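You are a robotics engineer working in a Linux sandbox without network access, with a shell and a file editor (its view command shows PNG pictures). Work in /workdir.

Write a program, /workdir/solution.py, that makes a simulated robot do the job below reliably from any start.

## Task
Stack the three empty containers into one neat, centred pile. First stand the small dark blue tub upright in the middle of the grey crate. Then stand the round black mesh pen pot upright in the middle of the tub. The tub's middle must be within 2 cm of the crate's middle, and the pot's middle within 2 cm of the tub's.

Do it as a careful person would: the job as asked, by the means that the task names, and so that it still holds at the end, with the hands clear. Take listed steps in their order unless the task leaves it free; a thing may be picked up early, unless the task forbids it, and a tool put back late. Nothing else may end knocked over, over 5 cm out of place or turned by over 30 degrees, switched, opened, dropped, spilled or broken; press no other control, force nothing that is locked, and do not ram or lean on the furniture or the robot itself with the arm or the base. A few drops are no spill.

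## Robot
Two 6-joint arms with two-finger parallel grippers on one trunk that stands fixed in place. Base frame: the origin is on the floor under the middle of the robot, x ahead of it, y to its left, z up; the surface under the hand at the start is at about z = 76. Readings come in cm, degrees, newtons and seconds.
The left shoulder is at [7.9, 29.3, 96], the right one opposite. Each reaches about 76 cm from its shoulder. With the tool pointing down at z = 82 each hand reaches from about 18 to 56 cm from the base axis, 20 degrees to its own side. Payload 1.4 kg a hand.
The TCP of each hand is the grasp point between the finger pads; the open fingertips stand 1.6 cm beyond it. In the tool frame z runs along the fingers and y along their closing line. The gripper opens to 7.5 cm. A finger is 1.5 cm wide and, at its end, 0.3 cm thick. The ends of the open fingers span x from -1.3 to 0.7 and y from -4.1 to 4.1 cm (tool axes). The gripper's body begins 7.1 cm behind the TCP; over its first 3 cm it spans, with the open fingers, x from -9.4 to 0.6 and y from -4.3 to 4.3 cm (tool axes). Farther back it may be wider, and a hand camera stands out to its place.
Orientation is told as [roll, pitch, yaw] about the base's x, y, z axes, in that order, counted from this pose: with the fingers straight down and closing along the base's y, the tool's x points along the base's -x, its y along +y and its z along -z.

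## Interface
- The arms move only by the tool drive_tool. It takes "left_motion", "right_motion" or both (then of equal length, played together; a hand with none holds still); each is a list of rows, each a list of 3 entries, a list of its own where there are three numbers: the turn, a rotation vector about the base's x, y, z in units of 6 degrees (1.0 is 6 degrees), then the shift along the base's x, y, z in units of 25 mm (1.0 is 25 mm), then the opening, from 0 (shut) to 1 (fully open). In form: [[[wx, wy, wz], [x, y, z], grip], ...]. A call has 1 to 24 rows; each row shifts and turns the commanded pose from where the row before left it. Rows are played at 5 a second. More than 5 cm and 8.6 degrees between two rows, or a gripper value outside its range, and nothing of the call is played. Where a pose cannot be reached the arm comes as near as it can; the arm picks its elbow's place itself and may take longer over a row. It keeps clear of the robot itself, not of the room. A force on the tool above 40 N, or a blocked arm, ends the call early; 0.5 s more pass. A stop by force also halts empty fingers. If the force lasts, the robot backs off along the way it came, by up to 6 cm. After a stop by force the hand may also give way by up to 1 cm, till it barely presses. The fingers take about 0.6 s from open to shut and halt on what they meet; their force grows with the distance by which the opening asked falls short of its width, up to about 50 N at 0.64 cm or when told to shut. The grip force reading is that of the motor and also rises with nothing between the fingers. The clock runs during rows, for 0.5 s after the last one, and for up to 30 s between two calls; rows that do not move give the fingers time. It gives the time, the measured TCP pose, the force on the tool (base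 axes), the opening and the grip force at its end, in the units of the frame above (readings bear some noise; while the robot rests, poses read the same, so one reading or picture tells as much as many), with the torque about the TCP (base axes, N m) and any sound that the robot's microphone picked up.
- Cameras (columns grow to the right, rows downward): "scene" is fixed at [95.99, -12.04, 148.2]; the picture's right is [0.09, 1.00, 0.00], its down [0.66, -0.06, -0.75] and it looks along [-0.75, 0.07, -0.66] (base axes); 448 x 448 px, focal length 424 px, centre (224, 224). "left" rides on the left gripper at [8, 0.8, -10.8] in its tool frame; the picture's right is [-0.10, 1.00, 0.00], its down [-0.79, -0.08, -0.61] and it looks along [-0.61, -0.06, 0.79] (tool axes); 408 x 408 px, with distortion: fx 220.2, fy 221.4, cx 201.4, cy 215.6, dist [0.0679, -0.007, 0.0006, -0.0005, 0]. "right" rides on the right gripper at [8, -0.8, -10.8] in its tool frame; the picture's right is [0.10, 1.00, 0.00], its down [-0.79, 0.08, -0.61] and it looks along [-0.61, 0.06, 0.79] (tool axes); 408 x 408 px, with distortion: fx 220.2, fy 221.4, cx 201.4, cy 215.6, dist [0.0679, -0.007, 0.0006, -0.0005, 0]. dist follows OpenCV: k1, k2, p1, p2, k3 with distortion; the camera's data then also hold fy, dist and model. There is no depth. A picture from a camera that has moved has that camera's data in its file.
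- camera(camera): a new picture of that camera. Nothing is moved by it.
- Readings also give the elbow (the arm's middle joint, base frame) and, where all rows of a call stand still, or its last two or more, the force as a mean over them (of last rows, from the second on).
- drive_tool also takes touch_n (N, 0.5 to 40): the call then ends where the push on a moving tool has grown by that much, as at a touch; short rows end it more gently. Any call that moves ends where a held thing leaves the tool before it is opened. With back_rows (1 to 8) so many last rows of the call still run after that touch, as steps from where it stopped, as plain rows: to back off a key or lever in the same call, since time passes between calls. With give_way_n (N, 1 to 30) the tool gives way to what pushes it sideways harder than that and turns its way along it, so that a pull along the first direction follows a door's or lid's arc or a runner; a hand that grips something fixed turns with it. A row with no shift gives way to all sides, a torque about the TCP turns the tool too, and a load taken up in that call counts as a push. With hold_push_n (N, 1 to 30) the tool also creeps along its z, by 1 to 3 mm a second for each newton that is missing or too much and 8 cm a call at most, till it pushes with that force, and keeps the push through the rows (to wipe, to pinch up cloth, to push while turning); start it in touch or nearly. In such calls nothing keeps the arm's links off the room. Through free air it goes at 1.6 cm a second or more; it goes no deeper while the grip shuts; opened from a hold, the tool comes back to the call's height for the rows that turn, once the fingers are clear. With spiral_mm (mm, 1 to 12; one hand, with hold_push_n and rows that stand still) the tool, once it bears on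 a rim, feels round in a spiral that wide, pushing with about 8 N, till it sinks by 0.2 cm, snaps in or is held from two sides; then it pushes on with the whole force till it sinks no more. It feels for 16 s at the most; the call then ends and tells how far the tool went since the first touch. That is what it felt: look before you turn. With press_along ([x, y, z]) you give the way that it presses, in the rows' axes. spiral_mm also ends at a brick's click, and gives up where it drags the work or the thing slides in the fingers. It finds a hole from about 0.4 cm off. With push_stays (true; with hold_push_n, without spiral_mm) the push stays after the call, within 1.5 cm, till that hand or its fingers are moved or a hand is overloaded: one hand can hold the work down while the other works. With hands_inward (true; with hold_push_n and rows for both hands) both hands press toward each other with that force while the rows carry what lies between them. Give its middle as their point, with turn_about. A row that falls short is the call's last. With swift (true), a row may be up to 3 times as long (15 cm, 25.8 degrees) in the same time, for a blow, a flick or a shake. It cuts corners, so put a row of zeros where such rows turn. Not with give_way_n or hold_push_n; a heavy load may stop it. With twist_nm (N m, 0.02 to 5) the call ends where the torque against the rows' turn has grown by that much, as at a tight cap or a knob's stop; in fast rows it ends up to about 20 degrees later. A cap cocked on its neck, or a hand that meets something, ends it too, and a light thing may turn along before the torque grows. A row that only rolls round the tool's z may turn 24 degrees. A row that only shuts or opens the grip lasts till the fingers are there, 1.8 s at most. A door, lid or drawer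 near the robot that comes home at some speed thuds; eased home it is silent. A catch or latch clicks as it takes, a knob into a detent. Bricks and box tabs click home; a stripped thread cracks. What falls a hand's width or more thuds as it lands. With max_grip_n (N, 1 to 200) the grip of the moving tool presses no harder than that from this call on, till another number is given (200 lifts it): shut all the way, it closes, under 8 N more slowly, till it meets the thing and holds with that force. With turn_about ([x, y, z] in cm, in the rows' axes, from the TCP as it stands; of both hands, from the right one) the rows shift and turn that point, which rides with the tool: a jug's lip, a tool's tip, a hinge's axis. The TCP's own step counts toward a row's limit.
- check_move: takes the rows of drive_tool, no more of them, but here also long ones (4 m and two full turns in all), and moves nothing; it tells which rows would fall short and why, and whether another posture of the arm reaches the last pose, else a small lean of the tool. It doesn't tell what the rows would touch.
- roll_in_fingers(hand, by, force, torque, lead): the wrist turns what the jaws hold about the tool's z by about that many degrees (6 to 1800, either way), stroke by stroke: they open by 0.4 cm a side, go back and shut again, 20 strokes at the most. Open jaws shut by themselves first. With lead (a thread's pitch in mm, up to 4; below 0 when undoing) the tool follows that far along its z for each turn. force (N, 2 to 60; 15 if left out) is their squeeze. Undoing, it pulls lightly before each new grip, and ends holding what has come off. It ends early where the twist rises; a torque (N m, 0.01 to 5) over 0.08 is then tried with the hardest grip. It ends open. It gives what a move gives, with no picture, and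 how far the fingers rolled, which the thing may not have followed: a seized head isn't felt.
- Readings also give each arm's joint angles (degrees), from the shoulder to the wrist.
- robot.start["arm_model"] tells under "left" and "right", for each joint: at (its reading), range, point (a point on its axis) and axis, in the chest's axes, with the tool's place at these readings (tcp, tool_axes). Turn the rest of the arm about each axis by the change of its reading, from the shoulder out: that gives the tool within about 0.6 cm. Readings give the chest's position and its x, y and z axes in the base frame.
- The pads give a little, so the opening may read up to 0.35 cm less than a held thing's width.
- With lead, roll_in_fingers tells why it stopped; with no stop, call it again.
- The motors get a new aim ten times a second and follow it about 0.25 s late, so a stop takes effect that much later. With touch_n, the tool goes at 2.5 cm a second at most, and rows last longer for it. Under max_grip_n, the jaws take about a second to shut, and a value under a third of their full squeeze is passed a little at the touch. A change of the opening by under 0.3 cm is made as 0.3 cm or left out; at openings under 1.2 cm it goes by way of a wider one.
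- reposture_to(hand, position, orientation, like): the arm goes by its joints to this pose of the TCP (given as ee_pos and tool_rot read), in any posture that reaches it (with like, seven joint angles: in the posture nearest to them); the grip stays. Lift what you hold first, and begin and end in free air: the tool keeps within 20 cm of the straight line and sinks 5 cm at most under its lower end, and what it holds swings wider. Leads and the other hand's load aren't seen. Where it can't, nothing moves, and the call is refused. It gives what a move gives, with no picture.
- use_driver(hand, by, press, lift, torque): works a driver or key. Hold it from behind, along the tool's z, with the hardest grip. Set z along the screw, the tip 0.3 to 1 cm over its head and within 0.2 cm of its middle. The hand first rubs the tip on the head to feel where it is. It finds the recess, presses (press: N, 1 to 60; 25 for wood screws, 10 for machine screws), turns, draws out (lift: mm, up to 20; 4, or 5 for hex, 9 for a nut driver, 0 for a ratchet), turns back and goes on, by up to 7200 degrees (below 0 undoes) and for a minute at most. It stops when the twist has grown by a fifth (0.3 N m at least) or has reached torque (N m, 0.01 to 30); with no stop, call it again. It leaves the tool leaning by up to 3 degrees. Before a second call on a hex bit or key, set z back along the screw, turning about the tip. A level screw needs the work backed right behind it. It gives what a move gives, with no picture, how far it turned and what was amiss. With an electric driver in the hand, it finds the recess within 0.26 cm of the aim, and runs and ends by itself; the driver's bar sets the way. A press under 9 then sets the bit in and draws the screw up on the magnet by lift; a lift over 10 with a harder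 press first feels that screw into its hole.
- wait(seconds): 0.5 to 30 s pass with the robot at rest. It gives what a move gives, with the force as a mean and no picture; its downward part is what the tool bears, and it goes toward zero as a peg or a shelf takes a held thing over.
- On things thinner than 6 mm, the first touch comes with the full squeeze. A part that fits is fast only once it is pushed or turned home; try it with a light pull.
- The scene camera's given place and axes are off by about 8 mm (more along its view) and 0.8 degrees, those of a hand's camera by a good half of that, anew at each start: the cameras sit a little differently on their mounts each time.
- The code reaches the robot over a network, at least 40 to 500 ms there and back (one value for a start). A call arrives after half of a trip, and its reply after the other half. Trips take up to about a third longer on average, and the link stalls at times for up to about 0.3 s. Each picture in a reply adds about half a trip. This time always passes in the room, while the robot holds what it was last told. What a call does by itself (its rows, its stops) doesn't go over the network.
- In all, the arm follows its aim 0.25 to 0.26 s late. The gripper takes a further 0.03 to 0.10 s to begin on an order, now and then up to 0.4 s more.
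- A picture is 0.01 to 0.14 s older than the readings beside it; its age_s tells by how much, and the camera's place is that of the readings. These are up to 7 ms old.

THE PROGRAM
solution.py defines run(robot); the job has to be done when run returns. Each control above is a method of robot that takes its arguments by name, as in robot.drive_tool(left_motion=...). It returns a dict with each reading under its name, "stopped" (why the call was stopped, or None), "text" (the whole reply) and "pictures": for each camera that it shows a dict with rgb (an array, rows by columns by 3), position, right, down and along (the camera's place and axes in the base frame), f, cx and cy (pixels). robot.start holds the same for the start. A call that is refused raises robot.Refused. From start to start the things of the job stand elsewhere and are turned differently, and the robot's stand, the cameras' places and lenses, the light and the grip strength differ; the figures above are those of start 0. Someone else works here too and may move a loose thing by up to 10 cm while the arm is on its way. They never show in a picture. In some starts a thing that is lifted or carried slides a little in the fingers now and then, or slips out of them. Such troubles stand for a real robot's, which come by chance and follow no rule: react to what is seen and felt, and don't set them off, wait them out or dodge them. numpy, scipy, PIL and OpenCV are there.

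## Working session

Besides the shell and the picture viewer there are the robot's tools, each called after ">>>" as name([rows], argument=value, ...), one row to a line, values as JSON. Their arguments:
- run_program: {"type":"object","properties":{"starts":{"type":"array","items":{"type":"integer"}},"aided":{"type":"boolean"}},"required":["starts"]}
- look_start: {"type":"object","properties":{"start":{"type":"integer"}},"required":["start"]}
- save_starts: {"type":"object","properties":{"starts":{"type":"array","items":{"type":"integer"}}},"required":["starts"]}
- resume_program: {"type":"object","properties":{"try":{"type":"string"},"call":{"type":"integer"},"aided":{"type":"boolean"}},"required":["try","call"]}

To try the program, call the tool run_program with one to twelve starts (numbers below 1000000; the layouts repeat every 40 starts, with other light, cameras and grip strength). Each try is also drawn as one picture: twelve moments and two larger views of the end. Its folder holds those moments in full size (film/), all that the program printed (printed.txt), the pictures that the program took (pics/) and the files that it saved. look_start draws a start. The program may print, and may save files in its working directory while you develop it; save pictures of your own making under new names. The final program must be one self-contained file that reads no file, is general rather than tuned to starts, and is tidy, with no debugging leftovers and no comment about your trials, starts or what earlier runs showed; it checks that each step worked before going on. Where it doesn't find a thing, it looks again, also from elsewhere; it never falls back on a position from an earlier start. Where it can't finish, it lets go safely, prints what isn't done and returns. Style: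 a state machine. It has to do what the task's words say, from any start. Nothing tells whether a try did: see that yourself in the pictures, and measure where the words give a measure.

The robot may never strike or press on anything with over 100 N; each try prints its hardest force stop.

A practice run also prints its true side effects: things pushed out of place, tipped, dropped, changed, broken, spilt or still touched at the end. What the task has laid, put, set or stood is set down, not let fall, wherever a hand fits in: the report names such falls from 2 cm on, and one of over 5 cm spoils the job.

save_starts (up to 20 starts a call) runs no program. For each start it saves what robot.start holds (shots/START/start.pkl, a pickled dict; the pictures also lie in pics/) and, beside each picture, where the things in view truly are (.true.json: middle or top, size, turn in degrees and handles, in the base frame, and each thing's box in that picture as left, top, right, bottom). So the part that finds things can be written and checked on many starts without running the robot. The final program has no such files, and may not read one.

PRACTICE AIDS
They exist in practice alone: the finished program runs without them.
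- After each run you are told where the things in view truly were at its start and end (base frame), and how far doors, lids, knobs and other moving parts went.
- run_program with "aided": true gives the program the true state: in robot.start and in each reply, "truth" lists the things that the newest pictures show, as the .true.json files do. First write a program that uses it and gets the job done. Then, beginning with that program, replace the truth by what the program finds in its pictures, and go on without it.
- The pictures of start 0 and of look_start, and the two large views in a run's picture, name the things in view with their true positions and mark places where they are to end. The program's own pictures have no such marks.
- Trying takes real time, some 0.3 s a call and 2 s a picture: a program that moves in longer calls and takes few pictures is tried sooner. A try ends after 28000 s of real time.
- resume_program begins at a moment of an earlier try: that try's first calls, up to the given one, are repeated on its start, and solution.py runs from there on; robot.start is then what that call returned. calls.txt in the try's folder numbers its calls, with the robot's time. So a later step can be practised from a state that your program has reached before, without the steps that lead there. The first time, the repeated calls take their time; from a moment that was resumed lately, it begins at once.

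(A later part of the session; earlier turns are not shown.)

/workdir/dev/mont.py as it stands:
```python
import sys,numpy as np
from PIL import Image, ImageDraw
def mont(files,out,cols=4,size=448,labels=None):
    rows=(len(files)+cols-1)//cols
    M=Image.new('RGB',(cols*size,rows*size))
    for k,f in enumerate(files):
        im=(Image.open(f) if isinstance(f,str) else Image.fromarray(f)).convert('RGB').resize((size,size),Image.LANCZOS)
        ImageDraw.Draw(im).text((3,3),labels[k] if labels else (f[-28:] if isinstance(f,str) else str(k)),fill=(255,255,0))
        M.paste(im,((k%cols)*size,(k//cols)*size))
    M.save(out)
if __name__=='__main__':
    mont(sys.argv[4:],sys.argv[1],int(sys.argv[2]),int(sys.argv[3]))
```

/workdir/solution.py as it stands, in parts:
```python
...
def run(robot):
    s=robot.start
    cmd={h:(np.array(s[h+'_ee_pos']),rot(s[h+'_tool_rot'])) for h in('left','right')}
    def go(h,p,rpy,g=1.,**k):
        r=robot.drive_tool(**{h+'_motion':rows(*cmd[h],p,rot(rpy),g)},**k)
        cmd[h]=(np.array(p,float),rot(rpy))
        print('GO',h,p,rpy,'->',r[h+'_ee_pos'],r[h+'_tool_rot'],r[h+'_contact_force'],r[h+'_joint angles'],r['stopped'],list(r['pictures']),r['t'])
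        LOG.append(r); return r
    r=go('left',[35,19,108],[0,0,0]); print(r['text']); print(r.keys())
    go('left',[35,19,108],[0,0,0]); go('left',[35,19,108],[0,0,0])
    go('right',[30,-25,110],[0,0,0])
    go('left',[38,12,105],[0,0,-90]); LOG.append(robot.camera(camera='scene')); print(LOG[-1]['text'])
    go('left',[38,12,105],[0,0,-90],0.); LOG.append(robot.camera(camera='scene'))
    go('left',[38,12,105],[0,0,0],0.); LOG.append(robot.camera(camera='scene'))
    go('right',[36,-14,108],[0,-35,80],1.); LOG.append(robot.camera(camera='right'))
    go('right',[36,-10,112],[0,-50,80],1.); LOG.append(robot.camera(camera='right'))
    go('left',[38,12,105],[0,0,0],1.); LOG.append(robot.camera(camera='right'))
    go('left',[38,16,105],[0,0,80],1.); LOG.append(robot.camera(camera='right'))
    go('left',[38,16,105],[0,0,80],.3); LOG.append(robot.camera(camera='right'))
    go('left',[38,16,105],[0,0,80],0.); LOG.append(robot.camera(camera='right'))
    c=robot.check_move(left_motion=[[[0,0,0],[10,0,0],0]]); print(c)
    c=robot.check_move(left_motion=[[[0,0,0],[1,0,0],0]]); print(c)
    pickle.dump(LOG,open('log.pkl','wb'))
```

View /workdir/pics/m3.png

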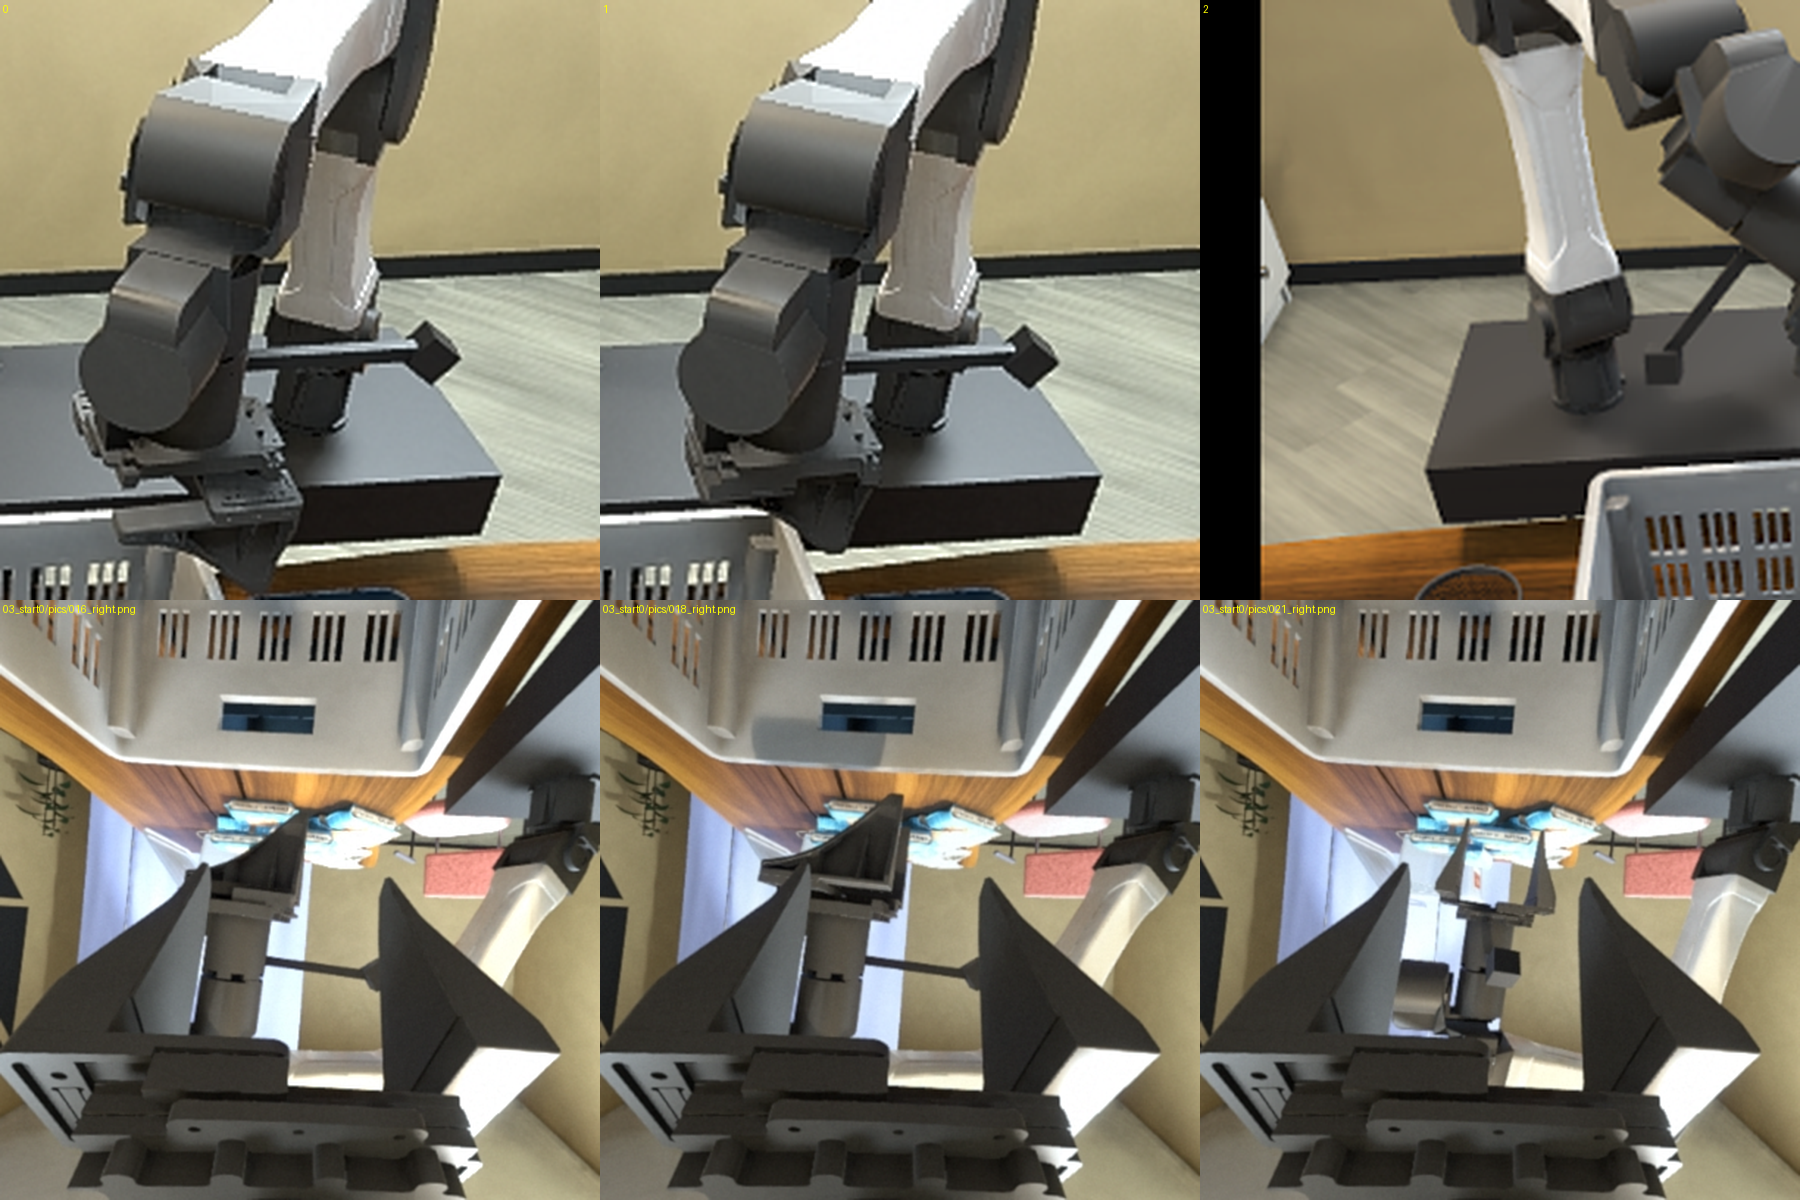

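```bash
cd /workdir; cat > dev/kin.py <<'E'
import numpy as np
from scipy.spatial.transform import Rotation as Rot
R0=np.diag([-1.,1,-1])
def rot(rpy): return Rot.from_euler('xyz',rpy,degrees=True).as_matrix()@R0
def Rz(a): return Rot.from_euler('z',a,degrees=True).as_matrix()
def Ry(a): return Rot.from_euler('y',a,degrees=True).as_matrix()
def Rx(a): return Rot.from_euler('x',a,degrees=True).as_matrix()
def ik(p,R,hand):
    p=np.asarray(p,float); base=np.array([6,30 if hand=='left' else -30,96.])
    W=p-R@np.array([4.4,0,16.63])-base
    r=np.hypot(W[...,0],W[...,1]); u=np.stack([W[...,0]/r,W[...,1]/r,0*r],-1)
    a=R[...,2]; au=(a*u).sum(-1); av=a[...,1]*u[...,0]-a[...,0]*u[...,1]
    phi=np.arctan2(au,a[...,2])%(2*np.pi)
    h=r-2-7.4*np.sin(phi); z=W[...,2]-7.4*np.cos(phi); D=np.hypot(h,z)
    l1,l2=26.4,25.22
    e=np.arccos(np.clip((D*D-l1*l1-l2*l2)/(2*l1*l2),-1,1))
    q2=np.arctan2(h,z)-np.arctan2(l2*np.sin(e),l1+l2*np.cos(e)); q3=e+np.radians(13.76)
    n=np.cos(phi)[...,None]*u; n[...,2]=-np.sin(phi)
    q6=np.arctan2((R[...,1]*n).sum(-1),(R[...,0]*n).sum(-1))
    return np.degrees(np.stack([np.arctan2(u[...,1],u[...,0]),q2,q3,phi-q2-q3,np.arcsin(av),q6],-1)),l1+l2-D
def margin(p,R,hand):
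    q,s=ik(p,R,hand)
    return np.minimum.reduce([s,(88-abs(q[...,3]))/3,(118-abs(q[...,5]))/3,(175-q[...,2])/3])
def handpts(w,hand):
    P=[]
    for s in(-1,1):
        for x,z,t in[(0.2,1.2,.3),(-.8,1.2,.3),(0,-2,1.),(-2.3,-2,1),(0,-4.5,1.6),(-4.5,-4.5,1.6),(0,-7,2.3),(-4.5,-7,2.3),(-8.8,-7,2.3)]:
            P.append((x,s*(w/2+t-.4),z,.5))
        for x in(-.5,-4.4,-8.3): P.append((x,s*3.6,-8.5,1.1))
    for z in(-11,-15,-19): P.append((-4.4,0,z,3.2))
    P.append((-8.5,0,-16.6,3.5))
    c=.9 if hand=='left' else -.9
    for x in(1,3,5,7): P.append((x,c*x/9,-12,.6))
    P.append((8.9,c,-12,1.8))
    return np.array(P)
def ring(P,c,yaw,hx,hy,rad,th,top):
    d=(P[...,:2]-c[:2])@Rz(yaw)[:2,:2]
    q=abs(d)-np.array([hx-rad,hy-rad])
    s=np.linalg.norm(np.maximum(q,0),axis=-1)+np.minimum(q.max(-1),0)-rad
    a=abs(s+th/2)-th/2; b=P[...,2]-top
    return np.hypot(np.maximum(a,0),np.maximum(b,0))+np.minimum(np.maximum(a,b),0)
if __name__=='__main__':
    print(ik([34.91,18.66,95.04],rot([.1,-.5,0]),'left'),ik([35.99,-5.03,105.5],rot([0.4,-49.8,79.7]),'right'))
    H=handpts(2.5,'left')
    ang=np.radians(np.arange(0,360,15)); 
    rim=np.stack([np.sign(np.cos(ang+1e-6))*8.75+2*np.cos(ang),np.sign(np.sin(ang+1e-6))*4.35+2*np.sin(ang),0*ang+9.1],-1)
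    for cx,cy in[(42,8),(42,-7),(47,-7),(47,-12),(52,8),(52,-2),(52,-7),(57,-2),(57,-7)]:
        c=np.array([cx,cy,77.2]); print('crate',cx,cy)
        for side in(1,-1):
          out=''
          for psi in(15,0,-15,-30,-45,-60,-75,-90,-105,60,75,90):
            best=(-99,)
            for d in np.arange(-6,6.1,1):
              for t in range(-10,46,5):
                R=Rz(psi)@Rx(-side*5)@Ry(-t)@R0; p=c+Rz(psi)@np.array([d,side*6.05,9.1-1.2])
                m=margin(p,R,'left'); P=p+H[:,:3]@R.T
                cl=(ring(P,c,0,15,20,2,1.7,93)-H[:,3]).min()
                cl=min(cl,(ring(P[-5:],c,psi,10.75,6.35,2,.5,86.3)-H[-5:,3]).min(),ring(c+rim@Rz(psi).T,c,0,15,20,2,1.7,93).min())
                sc=min(m,cl)
                if sc>best[0]: best=(sc,d,t,m,cl)
            out+=f' {psi}:{best[0]:.1f}(d{best[1]:.0f},t{best[2]})'
          print('  side',side,out)
E
python3 dev/kin.py
```

```text
(array([-18.92196528,  17.34234024,  91.17662871,  71.04047645,
         0.25673466,  18.92141458]), np.float64(11.332107818269677)) (array([28.27887909,  1.74228892, 94.76250077, 47.3857592 , 36.97286703,
       39.16721855]), np.float64(12.361094877570316))
crate 42 8
  side 1  15:1.7(d-6,t-10) 0:2.5(d-6,t-10) -15:1.7(d-6,t-10) -30:1.5(d-6,t-10) -45:2.0(d-6,t-10) -60:2.3(d2,t35) -75:2.2(d1,t30) -90:2.0(d0,t40) -105:2.3(d6,t30) 60:3.2(d-2,t-10) 75:3.2(d2,t-10) 90:1.8(d4,t-10)
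  side -1  15:1.7(d-6,t-5) 0:2.5(d-6,t-5) -15:1.7(d-6,t-10) -30:1.5(d-6,t-10) -45:2.0(d-5,t-10) -60:3.2(d-2,t-10) -75:3.2(d2,t-10) -90:2.0(d0,t40) -105:2.3(d1,t35) 60:1.7(d-6,t-5) 75:1.5(d-6,t-5) 90:1.8(d-2,t-10)
crate 42 -7
  side 1  15:1.7(d-6,t-10) 0:2.5(d-6,t-10) -15:1.7(d-6,t-10) -30:1.5(d-6,t0) -45:2.0(d1,t25) -60:2.3(d2,t35) -75:2.1(d2,t35) -90:2.0(d0,t40) -105:0.0(d-3,t45) 60:3.2(d-2,t-10) 75:1.4(d3,t-10) 90:-3.9(d6,t-10)
  side -1  15:-0.7(d-5,t45) 0:0.5(d-6,t25) -15:1.6(d-6,t15) -30:1.5(d6,t35) -45:2.0(d6,t30) -60:2.7(d6,t30) -75:3.0(d6,t25) -90:2.0(d0,t40) -105:2.3(d1,t35) 60:-5.4(d6,t-10) 75:-1.7(d5,t-10) 90:-0.4(d6,t-10)
crate 47 -7
  side 1  15:1.7(d-6,t-10) 0:2.5(d5,t25) -15:1.7(d1,t20) -30:1.5(d-6,t10) -45:2.0(d1,t30) -60:1.7(d2,t40) -75:1.3(d1,t45) -90:-0.2(d-1,t45) -105:-4.3(d-6,t45) 60:3.2(d-2,t-10) 75:2.3(d2,t-10) 90:-2.4(d6,t-10)
  side -1  15:-2.0(d-6,t45) 0:0.0(d-6,t40) -15:0.7(d-6,t25) -30:0.8(d-5,t15) -45:1.1(d6,t35) -60:2.0(d5,t30) -75:2.8(d6,t30) -90:2.0(d0,t40) -105:2.3(d1,t35) 60:-9.6(d3,t-10) 75:-5.8(d6,t-10) 90:-1.7(d6,t-10)
crate 47 -12
  side 1  15:1.7(d-6,t5) 0:1.8(d4,t30) -15:1.7(d2,t30) -30:1.5(d-3,t20) -45:2.0(d1,t35) -60:1.2(d2,t45) -75:0.4(d1,t45) -90:-1.2(d-6,t45) -105:-6.0(d-6,t45) 60:3.1(d0,t-10) 75:1.4(d4,t-10) 90:-4.2(d6,t-10)
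  side -1  15:-6.6(d-6,t45) 0:-0.7(d-6,t45) -15:-0.0(d-5,t35) -30:-0.0(d-5,t25) -45:0.3(d5,t40) -60:1.2(d4,t35) -75:1.9(d3,t35) -90:2.0(d0,t40) -105:2.3(d1,t35) 60:-12.1(d6,t-10) 75:-8.1(d6,t-10) 90:-3.9(d6,t-10)
crate 52 8
  side 1  15:1.7(d-6,t-10) 0:2.5(d-6,t-5) -15:1.7(d-6,t0) -30:1.5(d-6,t5) -45:2.0(d1,t25) -60:2.3(d2,t35) -75:1.3(d1,t45) -90:-1.2(d-6,t45) -105:-5.2(d6,t45) 60:3.2(d-2,t-10) 75:3.2(d2,t-10) 90:1.8(d-1,t-10)
  side -1  15:1.2(d2,t35) 0:1.8(d5,t35) -15:1.7(d-6,t5) -30:1.5(d-6,t0) -45:2.0(d-4,t0) -60:2.9(d6,t25) -75:3.1(d6,t20) -90:2.0(d0,t40) -105:2.3(d1,t35) 60:-6.2(d6,t45) 75:-5.8(d1,t-10) 90:-2.3(d6,t-10)
crate 52 -2
  side 1  15:1.7(d-6,t0) 0:2.5(d5,t30) -15:1.7(d1,t25) -30:1.5(d-6,t10) -45:2.0(d2,t35) -60:1.3(d2,t40) -75:0.4(d0,t45) -90:-2.0(d-6,t45) -105:-7.7(d-3,t45) 60:3.2(d-2,t-10) 75:3.2(d2,t-10) 90:0.7(d6,t-10)
  side -1  15:-0.7(d-5,t45) 0:0.4(d-6,t30) -15:1.3(d-6,t20) -30:1.0(d-5,t15) -45:1.3(d6,t35) -60:2.1(d5,t30) -75:2.8(d6,t30) -90:2.0(d0,t40) -105:2.3(d1,t35) 60:-11.4(d-4,t-10) 75:-8.5(d6,t-10) 90:-4.5(d6,t-10)
crate 52 -7
  side 1  15:1.7(d-6,t10) 0:1.8(d5,t35) -15:1.7(d2,t30) -30:1.5(d-2,t25) -45:1.8(d1,t40) -60:1.1(d2,t45) -75:-0.6(d-1,t45) -90:-3.2(d-6,t45) -105:-9.0(d-6,t45) 60:1.9(d1,t-10) 75:3.2(d2,t-10) 90:-1.2(d6,t-10)
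  side -1  15:-4.2(d-6,t45) 0:0.0(d-6,t40) -15:0.4(d-5,t30) -30:0.3(d-4,t25) -45:0.5(d5,t40) -60:1.6(d4,t35) -75:2.0(d3,t30) -90:2.0(d0,t40) -105:2.3(d1,t35) 60:-13.9(d1,t-10) 75:-10.3(d6,t-10) 90:-6.2(d6,t-10)
crate 57 -2
  side 1  15:1.7(d-6,t15) 0:1.3(d4,t35) -15:1.6(d2,t35) -30:1.5(d-2,t30) -45:1.7(d1,t45) -60:0.0(d0,t45) -75:-1.4(d-6,t45) -90:-6.9(d-6,t45) -105:-12.5(d-2,t45) 60:0.1(d-6,t-10) 75:2.3(d3,t-10) 90:1.5(d6,t-10)
  side -1  15:-2.6(d-6,t45) 0:0.0(d-6,t40) -15:0.4(d-5,t30) -30:0.3(d-4,t25) -45:0.5(d5,t40) -60:1.2(d4,t35) -75:1.9(d3,t35) -90:2.0(d0,t40) -105:2.2(d1,t35) 60:-15.7(d-6,t-10) 75:-13.2(d6,t-10) 90:-9.2(d6,t-10)
crate 57 -7
  side 1  15:1.4(d-6,t20) 0:1.0(d-6,t20) -15:1.3(d2,t40) -30:1.5(d-1,t40) -45:1.0(d0,t45) -60:-0.9(d-6,t35) -75:-2.2(d-6,t45) -90:-7.9(d-6,t45) -105:-13.8(d-6,t45) 60:-2.3(d-2,t-10) 75:0.4(d4,t-10) 90:-0.2(d6,t-10)
  side -1  15:-6.7(d-6,t45) 0:-1.1(d-6,t45) -15:-0.2(d-5,t40) -30:-0.3(d-4,t30) -45:-0.6(d3,t40) -60:0.7(d3,t40) -75:1.4(d1,t35) -90:2.0(d0,t40) -105:1.4(d1,t45) 60:-18.1(d-2,t-10) 75:-14.8(d6,t-10) 90:-10.7(d6,t-10)
```

```bash
cd /workdir; python3 - <<'E'
import sys; sys.path.insert(0,'dev')
from mont import mont
from PIL import Image
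import numpy as np
def c(f,b): return np.array(Image.open('shots/%s.png'%f).crop(b))
a=[c('3/pics/000_scene',(70,170,340,440)),c('10/pics/000_left',(0,70,230,300)),c('1/pics/000_right',(0,30,270,300)),c('16/pics/000_left',(180,50,400,270)),c('37/pics/000_right',(200,90,320,210)),c('3/pics/000_scene',(30,220,120,310))]
mont(a,'pics/m3.png',3,640)
E
```

```text
(no output)
```

View /workdir/pics/m3.png

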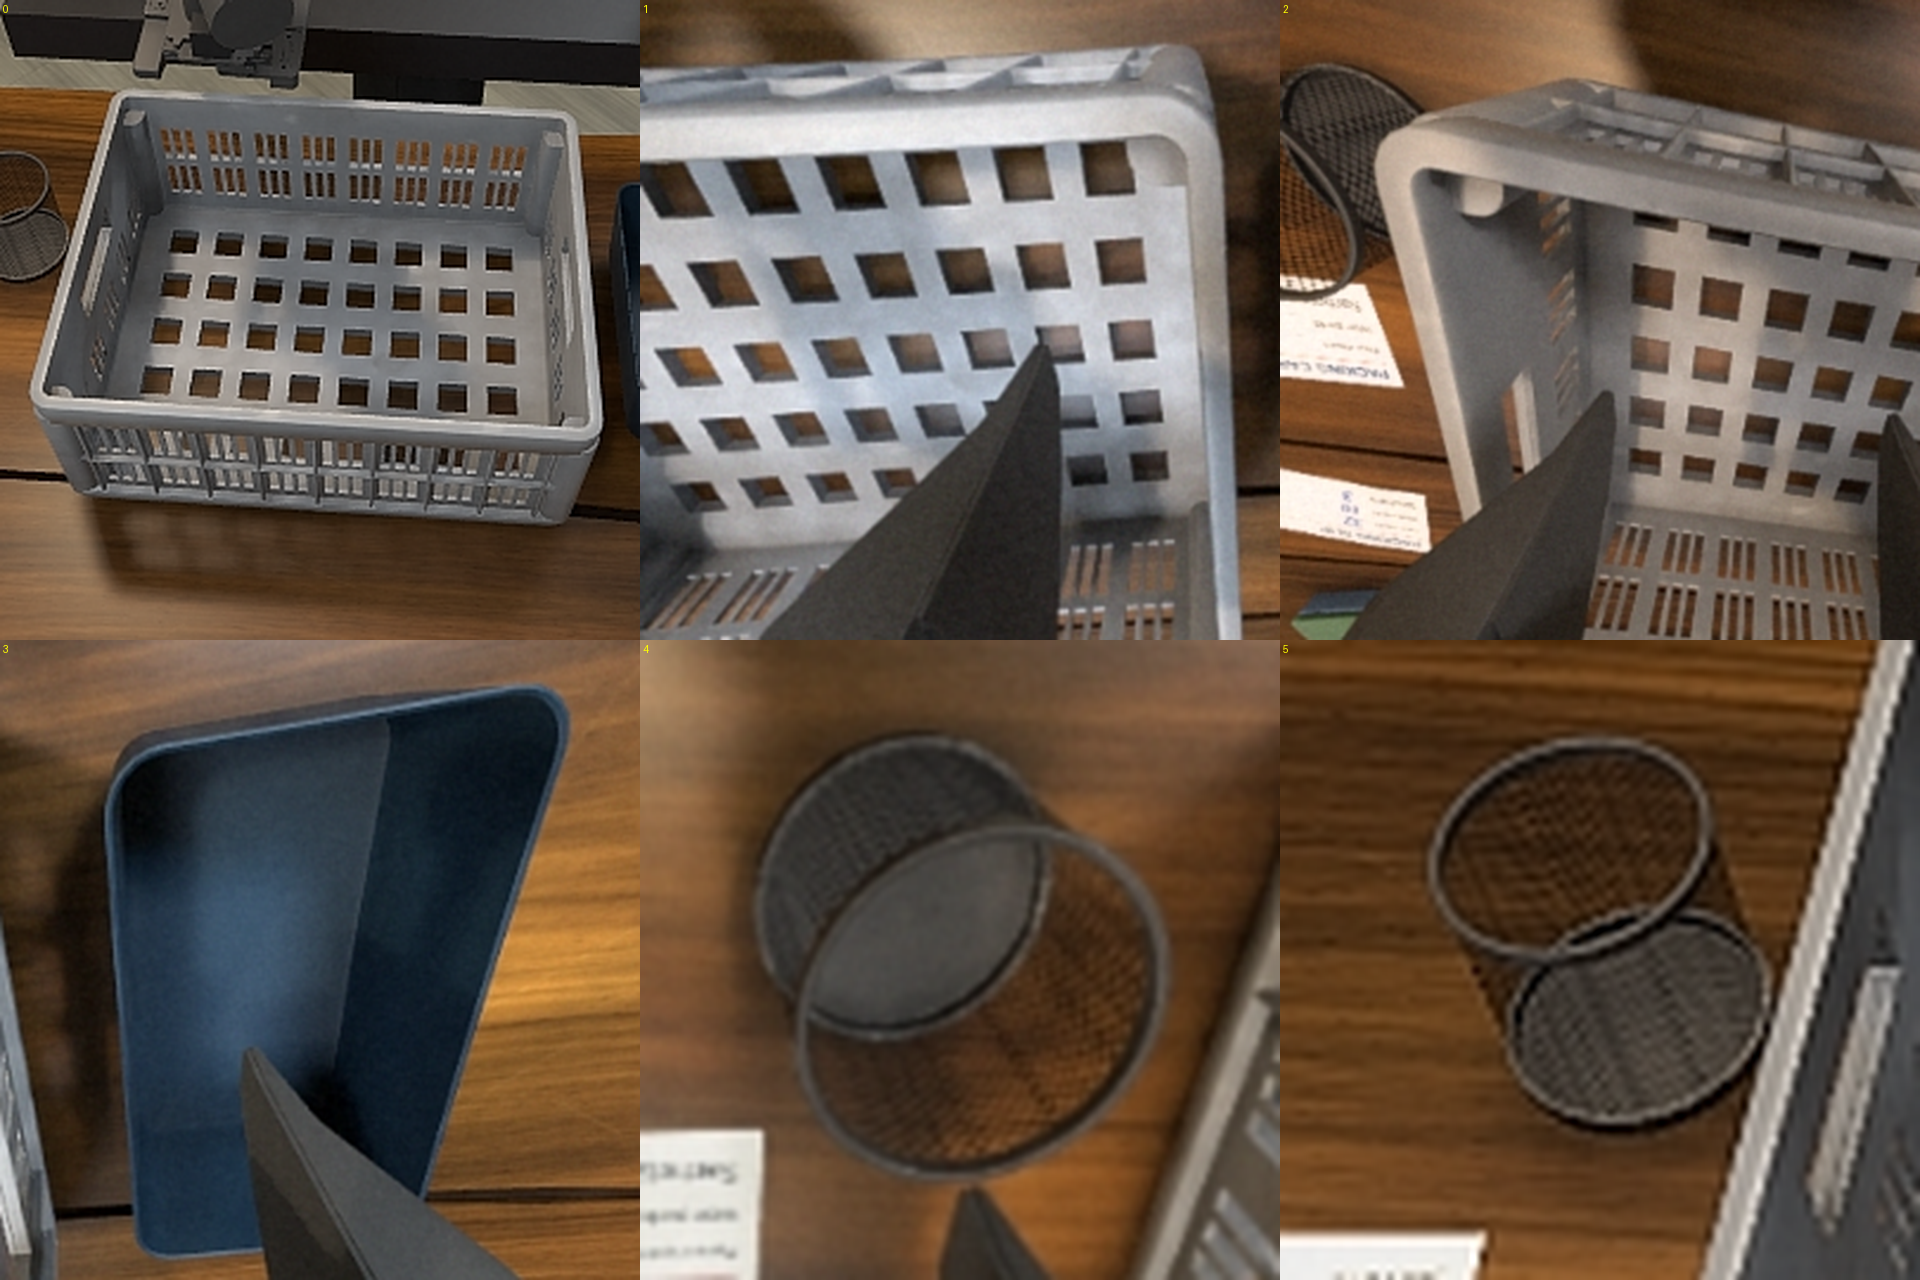

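```bash
cd /workdir; cat > dev/rect.py <<'E'
import pickle,json,numpy as np,cv2,sys
sys.path.insert(0,'dev')
from mont import mont
def load(i):
    d=pickle.load(open(f'shots/{i}/start.pkl','rb')); t=json.load(open(f'shots/{i}/pics/000_scene.true.json'))['things']
    g={x['name']:x for x in t if 'centre' in x}
    return d,{'crate':g['hand-out crate'],'tub':g['small plastic tub'],'pot':g['pen pot']}
def rect(p,c,z,half,n=640):
    s=np.linspace(-half,half,n); Y,X=np.meshgrid(s,s)
    P=np.stack([X+c[0],Y+c[1],X*0+z],-1)-p['position']
    x,y,w=P@p['right'],P@p['down'],P@p['along']
    im=cv2.remap(p['rgb'],(p['f']*x/w+p['cx']-.5).astype('f4'),(p['f']*y/w+p['cy']-.5).astype('f4'),cv2.INTER_CUBIC)
    for k in range(-int(half),int(half)+1):
        u=int((k+half)/2/half*(n-1)); L=14 if k%5==0 else 6
        cv2.line(im,(u,n//2-L),(u,n//2+L),(255,0,0),1); cv2.line(im,(n//2-L,u),(n//2+L,u),(255,0,0),1)
    return im
if __name__=='__main__':
    d,t=load(8); p=d['pictures']['scene']
    mont([rect(p,t['crate']['centre'],93,23),rect(p,t['crate']['centre'],77.2,23),rect(p,t['tub']['centre'],85.1,13),rect(p,t['tub']['centre'],76.3,13)],'pics/m3.png',2,640)
E
python3 dev/rect.py
```

```text
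(no output)
```

View /workdir/pics/m3.png

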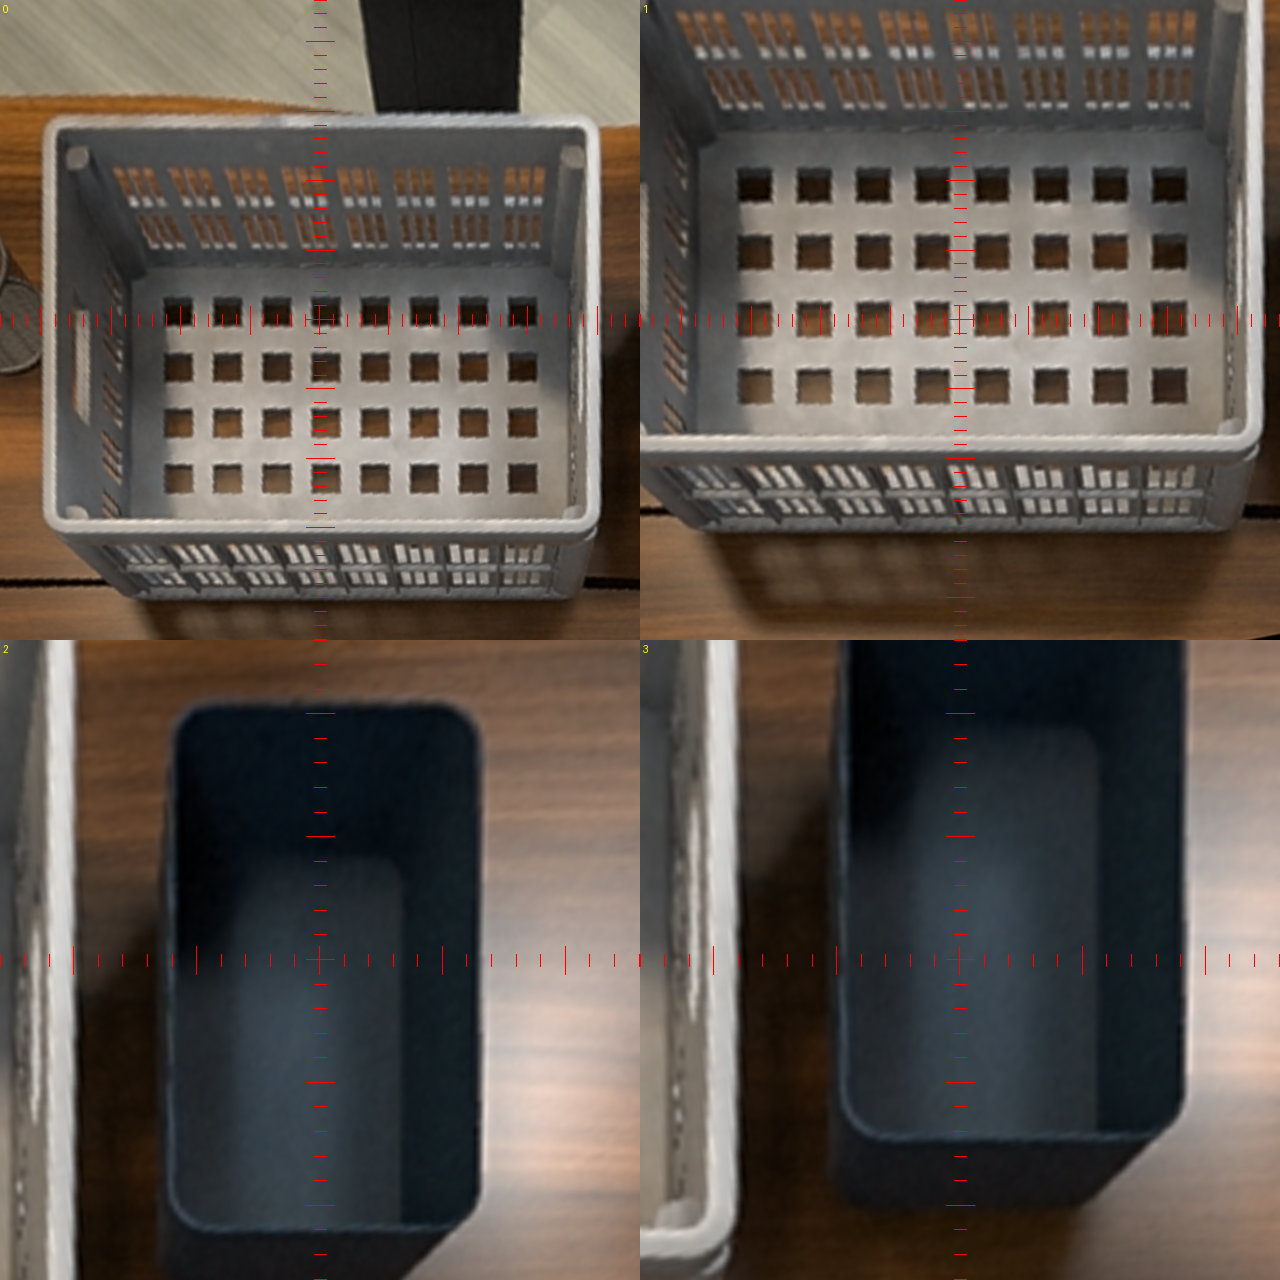

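```bash
cd /workdir; cat > dev/v0.py <<'E'
"""first vision core, for measuring"""
import numpy as np, cv2, pickle, json, sys
from scipy.spatial.transform import Rotation as Rot
sys.path.insert(0,'dev')
from kin import rot,Rz,handpts
def pose(p=(0,0,0),R=np.eye(3)):
    T=np.eye(4); T[:3,:3]=R; T[:3,3]=p; return T
def ap(T,P): return P@T[:3,:3].T+T[:3,3]
def outline(hx,hy,r,z,step):
    P=[];N=[]
    for k,(a,b) in enumerate([(hx,hy),(hy,hx)]*2):
        R=Rz(90*k); n=int(round(2*(b-r)/step))
        for s in (np.arange(n)+.5)/max(n,1): P.append(R@[a,(2*s-1)*(b-r),z]); N.append(R@[1,0,0])
        n=int(round(np.pi/2*r/step))
        for s in (np.arange(n)+.5)/max(n,1)*np.pi/2:
            d=np.array([np.cos(s),np.sin(s),0]); P.append(R@(np.array([a-r,b-r,z])+r*d)); N.append(R@d)
    return np.array(P),np.array(N)
def crate_model(ro=(20,15,2.,17),ri=(19,14,1.,17),pitch=(4.256,4.82),hs=2.5,hz=1.2):
    E=[]
    P,N=outline(*ro,.8);E.append((P,N,0))
    P,N=outline(*ri,.8);E.append((P,-N,1))
    P,N=outline(hs/2,hs/2,0,hz,1.25)
    g=np.array([[i*pitch[0],j*pitch[1],0] for i in np.arange(8)-3.5 for j in np.arange(5)-2])
    E.append(((P[None]+g[:,None]).reshape(-1,3),np.tile(-N,(40,1)),2))
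    return np.vstack([e[0] for e in E]),np.vstack([e[1] for e in E]),np.concatenate([[e[2]]*len(e[0]) for e in E])
def sd(P,hx,hy,r):
    q=abs(P[...,:2])-[hx-r,hy-r]
    return np.linalg.norm(np.maximum(q,0),axis=-1)+np.minimum(q.max(-1),0)-r
class View:
    def __init__(s,pic):
        s.rgb=pic['rgb']; f=cv2.GaussianBlur(s.rgb.astype('f4'),(0,0),.6)+10
        s.F=np.dstack([np.log(f.mean(2)),np.log(f[...,2]/f[...,0])])
        s.T=pose(pic['position'],Rot.from_matrix(np.array([pic['right'],pic['down'],pic['along']]).T).as_matrix())
        s.f=np.array([pic['f'],pic.get('fy',pic['f'])]); s.c=np.array([pic['cx'],pic['cy']])-.5; s.k=pic.get('dist',np.zeros(5))
    def px(s,Q):
        xy=Q[...,:2]/np.maximum(Q[...,2:],1e-3); x,y=xy[...,0],xy[...,1]; r2=np.minimum(x*x+y*y,4); k=s.k
        g=1+r2*(k[0]+r2*(k[1]+r2*k[4]))
        return np.stack([x*g+2*k[2]*x*y+k[3]*(r2+2*x*x),y*g+k[2]*(r2+2*y*y)+2*k[3]*x*y],-1)*s.f+s.c
def fit_cam(v,Tc,To,M,sig=(8,6,4,3,2,1.5,1,1,1),mask=None,prior=None,kinds=None):
    P,N,K=M; W=ap(To,P); Tn=np.cross(N,[0,0,1])@To[:3,:3].T; Nw=N@To[:3,:3].T
    for sg in np.repeat(sig,3):
        Ti=np.linalg.inv(Tc); Q=ap(Ti,W); uv=v.px(Q)
        t=v.px(ap(Ti,W+.01*Tn))-uv; t/=np.linalg.norm(t,axis=1,keepdims=True)+1e-9
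        n=np.c_[-t[:,1],t[:,0]]; n*=np.sign(((v.px(ap(Ti,W+.01*Nw))-uv)*n).sum(1))[:,None]
        C=ap(np.linalg.inv(To),Tc[:3,3]); lam=np.clip((17-P[:,2])/(C[2]-P[:,2]),0,1)
        ok=(sd(P+lam[:,None]*(C-P),19,14,1)<-.2)|(P[:,2]>16)
        ok&=(Q[:,2]>2)&(uv>3).all(1)&(uv<v.rgb.shape[0]-4).all(1)
        if sg>3.5: ok&=K<2
        if mask is not None:
            ii=np.clip(uv,0,407).astype(int); ok&=~mask[ii[:,1],ii[:,0]]
        S=np.arange(-int(3*sg)-2,int(3*sg)+2.1,1.)
        g=uv[ok,None]+S[None,:,None]*n[ok,None]
        pr=sum(cv2.remap(v.F,(g+a*t[ok,None]).astype('f4'),None,cv2.INTER_LINEAR,borderMode=cv2.BORDER_REPLICATE) for a in(-1.2,0,1.2))/3
        d=pr[:,:-2]-pr[:,2:]; r=d[...,0]+d[...,1]*(K[ok]!=1)[:,None]; S=S[1:-1]
        r=np.maximum(r,0); pk=np.zeros_like(r); m=(r[:,1:-1]>=r[:,:-2])&(r[:,1:-1]>r[:,2:])
        pk[:,1:-1]=m*r[:,1:-1]**2/(r[:,1:-1]**2+.15**2)
        off=np.zeros_like(r); off[:,1:-1]=np.clip(.5*(r[:,2:]-r[:,:-2])/np.maximum(2*r[:,1:-1]-r[:,2:]-r[:,:-2],1e-6),-.5,.5)
        s=S+off; p=pk*np.exp(-.5*(s/sg)**2); w=p.sum(1)/(p.sum(1)+.15); e=(p*s).sum(1)/(p.sum(1)+1e-9)
        G=np.stack([((v.px(Q[ok]+.01*a)-uv[ok])*n[ok]).sum(1)/.01 for a in np.eye(3)],1)
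        J=-np.c_[G,np.cross(Q[ok],G)]
        H=(J.T*w)@J/sg**2+np.diag([1,1,1,300,300,300])*3; x=np.linalg.solve(H,J.T@(w*e)/sg**2)
        Tc=Tc@pose(x[:3],Rot.from_rotvec(x[3:]).as_matrix())
    return Tc,p.max(1).mean(),ok,uv,e,w,n
def finger_mask():
    m=np.zeros((408,408),'u1')
    cv2.fillPoly(m,[np.array([(145,170),(165,190),(165,310),(245,290),(245,170),(285,165),(408,260),(408,408),(0,408),(0,290)])],1); return m>0
def draw(v,uv,ok,w,k=2):
    im=cv2.resize(v.rgb,None,fx=k,fy=k,interpolation=cv2.INTER_CUBIC)
    for a,b in zip(uv[ok],w): cv2.circle(im,tuple(((a+.5)*k*4-2).astype(int)),5,(0,255,0) if b>.5 else (255,0,0),-1,cv2.LINE_AA,2)
    return im
def best_cam(v,To,M,mask,pivot):
    best=None
    for rx in(-4,0,4):
        for ry in(-4,0,4):
            for rz in(-3,3):
                D=pose(pivot)@pose(R=Rot.from_rotvec([rx,ry,rz],degrees=True).as_matrix())@pose(-np.array(pivot))
                try: r=fit_cam(v,D@v.T,To,M,mask=mask,sig=(8,5,3,2,1.2))
                except Exception as ex: continue
                if best is None or r[1]*r[2].sum()**.3>best[1]*best[2].sum()**.3: best=r
    return fit_cam(v,best[0],To,M,mask=mask,sig=(1.5,1,1))
if __name__=='__main__':
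    from rect import load; from mont import mont
    M=crate_model(); ims=[]; np.set_printoptions(precision=1,suppress=True,floatmode='fixed',linewidth=200)
    for i in range(0,16):
        d,t=load(i); To=pose([*t['crate']['centre'][:2],76],Rz(t['crate']['yaw']))
        v=View(d['pictures']['scene']); Tc,sc,ok,uv,e,w,n=fit_cam(v,v.T,To,M)
        D=np.linalg.inv(v.T)@Tc
        s=f'{i} scene {sc:.2f} {D[:3,3]} {Rot.from_matrix(D[:3,:3]).as_rotvec(degrees=True)} bias {np.array([np.average(e[M[2][ok]==k],weights=w[M[2][ok]==k]) for k in range(3)])}'
        if i<4: ims.append(draw(v,uv,ok,w))
        h='right'; v=View(d['pictures'][h]); Th=pose(d[h+'_ee_pos'],rot(d[h+'_tool_rot']))
        Tc,sc,ok,uv,e,w,n=best_cam(v,To,M,finger_mask(),Th[:3,3]); Tt=Tc@np.linalg.inv(v.T)@Th
        print(s,f'| {h} {sc:.2f} n{ok.sum()} dp {Tt[:3,3]-Th[:3,3]} rot {Rot.from_matrix(Tt[:3,:3]@Th[:3,:3].T).as_rotvec(degrees=True)}',v.f,v.c)
        if i<4: ims.append(draw(v,uv,ok,w))
    mont(ims,'pics/m3.png',4,480)
E
time python3 dev/v0.py
```

```text
0 scene 0.85 [-0.1  0.1 -0.9] [-0.2 -0.0  0.0] bias [0.1 0.1 0.3] | right 0.72 n229 dp [ 0.3  0.7 -0.1] rot [ 1.8 -2.2 -0.7] [220.2 221.4] [200.9 215.1]
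1 scene 0.77 [0.1 1.0 0.5] [ 0.1  0.1 -0.1] bias [0.3 0.4 0.3] | right 0.79 n243 dp [-0.5  0.0 -0.4] rot [-1.4 -0.3  3.9] [220.2 221.4] [200.9 215.1]
2 scene 0.83 [ 0.6 -0.3  0.7] [ 0.6 -0.1 -0.1] bias [0.2 0.2 0.4] | right 0.80 n83 dp [ 0.7 -0.3 -0.5] rot [-3.8 -0.4  0.3] [220.2 221.4] [200.9 215.1]
3 scene 0.83 [-0.6 -0.9  0.5] [0.1 0.8 0.4] bias [-0.0 -0.0  0.3] | right 0.82 n138 dp [-0.0 -0.6  1.0] rot [-1.7  3.4 -1.2] [220.2 221.4] [200.9 215.1]
4 scene 0.73 [-0.1 -1.1 -1.1] [-0.6  0.4  0.3] bias [0.2 0.2 0.6] | right 0.77 n78 dp [ 0.7 -0.2 -0.4] rot [-1.8  1.2 -2.3] [220.2 221.4] [200.9 215.1]
5 scene 0.84 [-0.0 -0.8  0.1] [-0.1 -1.0 -0.4] bias [0.3 0.3 0.3] | right 0.79 n105 dp [-0.1  0.2 -0.5] rot [ 1.1  1.9 -1.8] [220.2 221.4] [200.9 215.1]
6 scene 0.91 [-0.2 -0.4 -0.6] [ 0.0 -1.0  0.2] bias [0.0 0.1 0.0] | right 0.76 n135 dp [-0.0  0.4 -0.4] rot [-0.2 -2.3  5.1] [220.2 221.4] [200.9 215.1]
7 scene 0.84 [ 0.0 -0.5  1.2] [-0.9 -0.1  0.1] bias [-0.1  0.0  0.1] | right 0.74 n192 dp [-0.5 -0.3 -0.3] rot [ 0.5 -0.9  0.7] [220.2 221.4] [200.9 215.1]
8 scene 0.81 [ 0.2 -1.4  0.5] [-0.8 -0.2  0.1] bias [0.1 0.1 0.5] | right 0.78 n90 dp [ 0.3  1.0 -0.9] rot [-1.2 -1.6 -4.2] [220.2 221.4] [200.9 215.1]
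9 scene 0.86 [ 0.5 -0.9 -0.3] [-0.5 -0.4 -0.8] bias [0.1 0.1 0.2] | right 0.36 n21 dp [-0.3  0.2  1.0] rot [ 1.5 -9.2 -3.3] [220.2 221.4] [200.9 215.1]
10 scene 0.83 [-0.1 -0.4  1.8] [ 0.5 -0.9 -0.4] bias [0.1 0.1 0.0] | right 0.75 n203 dp [ 0.2 -0.3 -0.3] rot [-1.1 -1.6 -2.6] [220.2 221.4] [200.9 215.1]
11 scene 0.80 [ 1.7 -0.8 -0.2] [ 0.4 -0.0  0.0] bias [0.1 0.2 0.4] | right 0.74 n65 dp [ 0.8 -1.1 -0.6] rot [-4.2 -0.6 -0.8] [220.2 221.4] [200.9 215.1]
12 scene 0.89 [-0.5 -0.9  0.7] [ 0.6 -0.8 -0.0] bias [0.1 0.1 0.2] | right 0.79 n125 dp [-0.3  0.2  0.4] rot [ 1.1 -0.6 -0.3] [220.2 221.4] [200.9 215.1]
13 scene 0.83 [-0.7 -1.2 -0.2] [ 0.2  0.0 -0.2] bias [0.0 0.0 0.1] | right 0.74 n224 dp [ 0.3 -0.5 -0.1] rot [0.7 1.6 2.1] [220.2 221.4] [200.9 215.1]
14 scene 0.84 [ 0.6 -0.5  0.3] [ 0.4  0.0 -0.4] bias [0.2 0.2 0.2] | right 0.34 n20 dp [ 1.1  0.3 -0.9] rot [-2.7  2.8 -3.1] [220.2 221.4] [200.9 215.1]
15 scene 0.85 [-0.2 -0.8 -0.6] [-0.2  0.8  0.7] bias [0.0 0.1 0.3] | right 0.84 n205 dp [ 0.3 -0.1  0.4] rot [-2.6  1.1  3.0] [220.2 221.4] [200.9 215.1]
real	0m8.410s
user	0m8.172s
sys	0m0.204s
```

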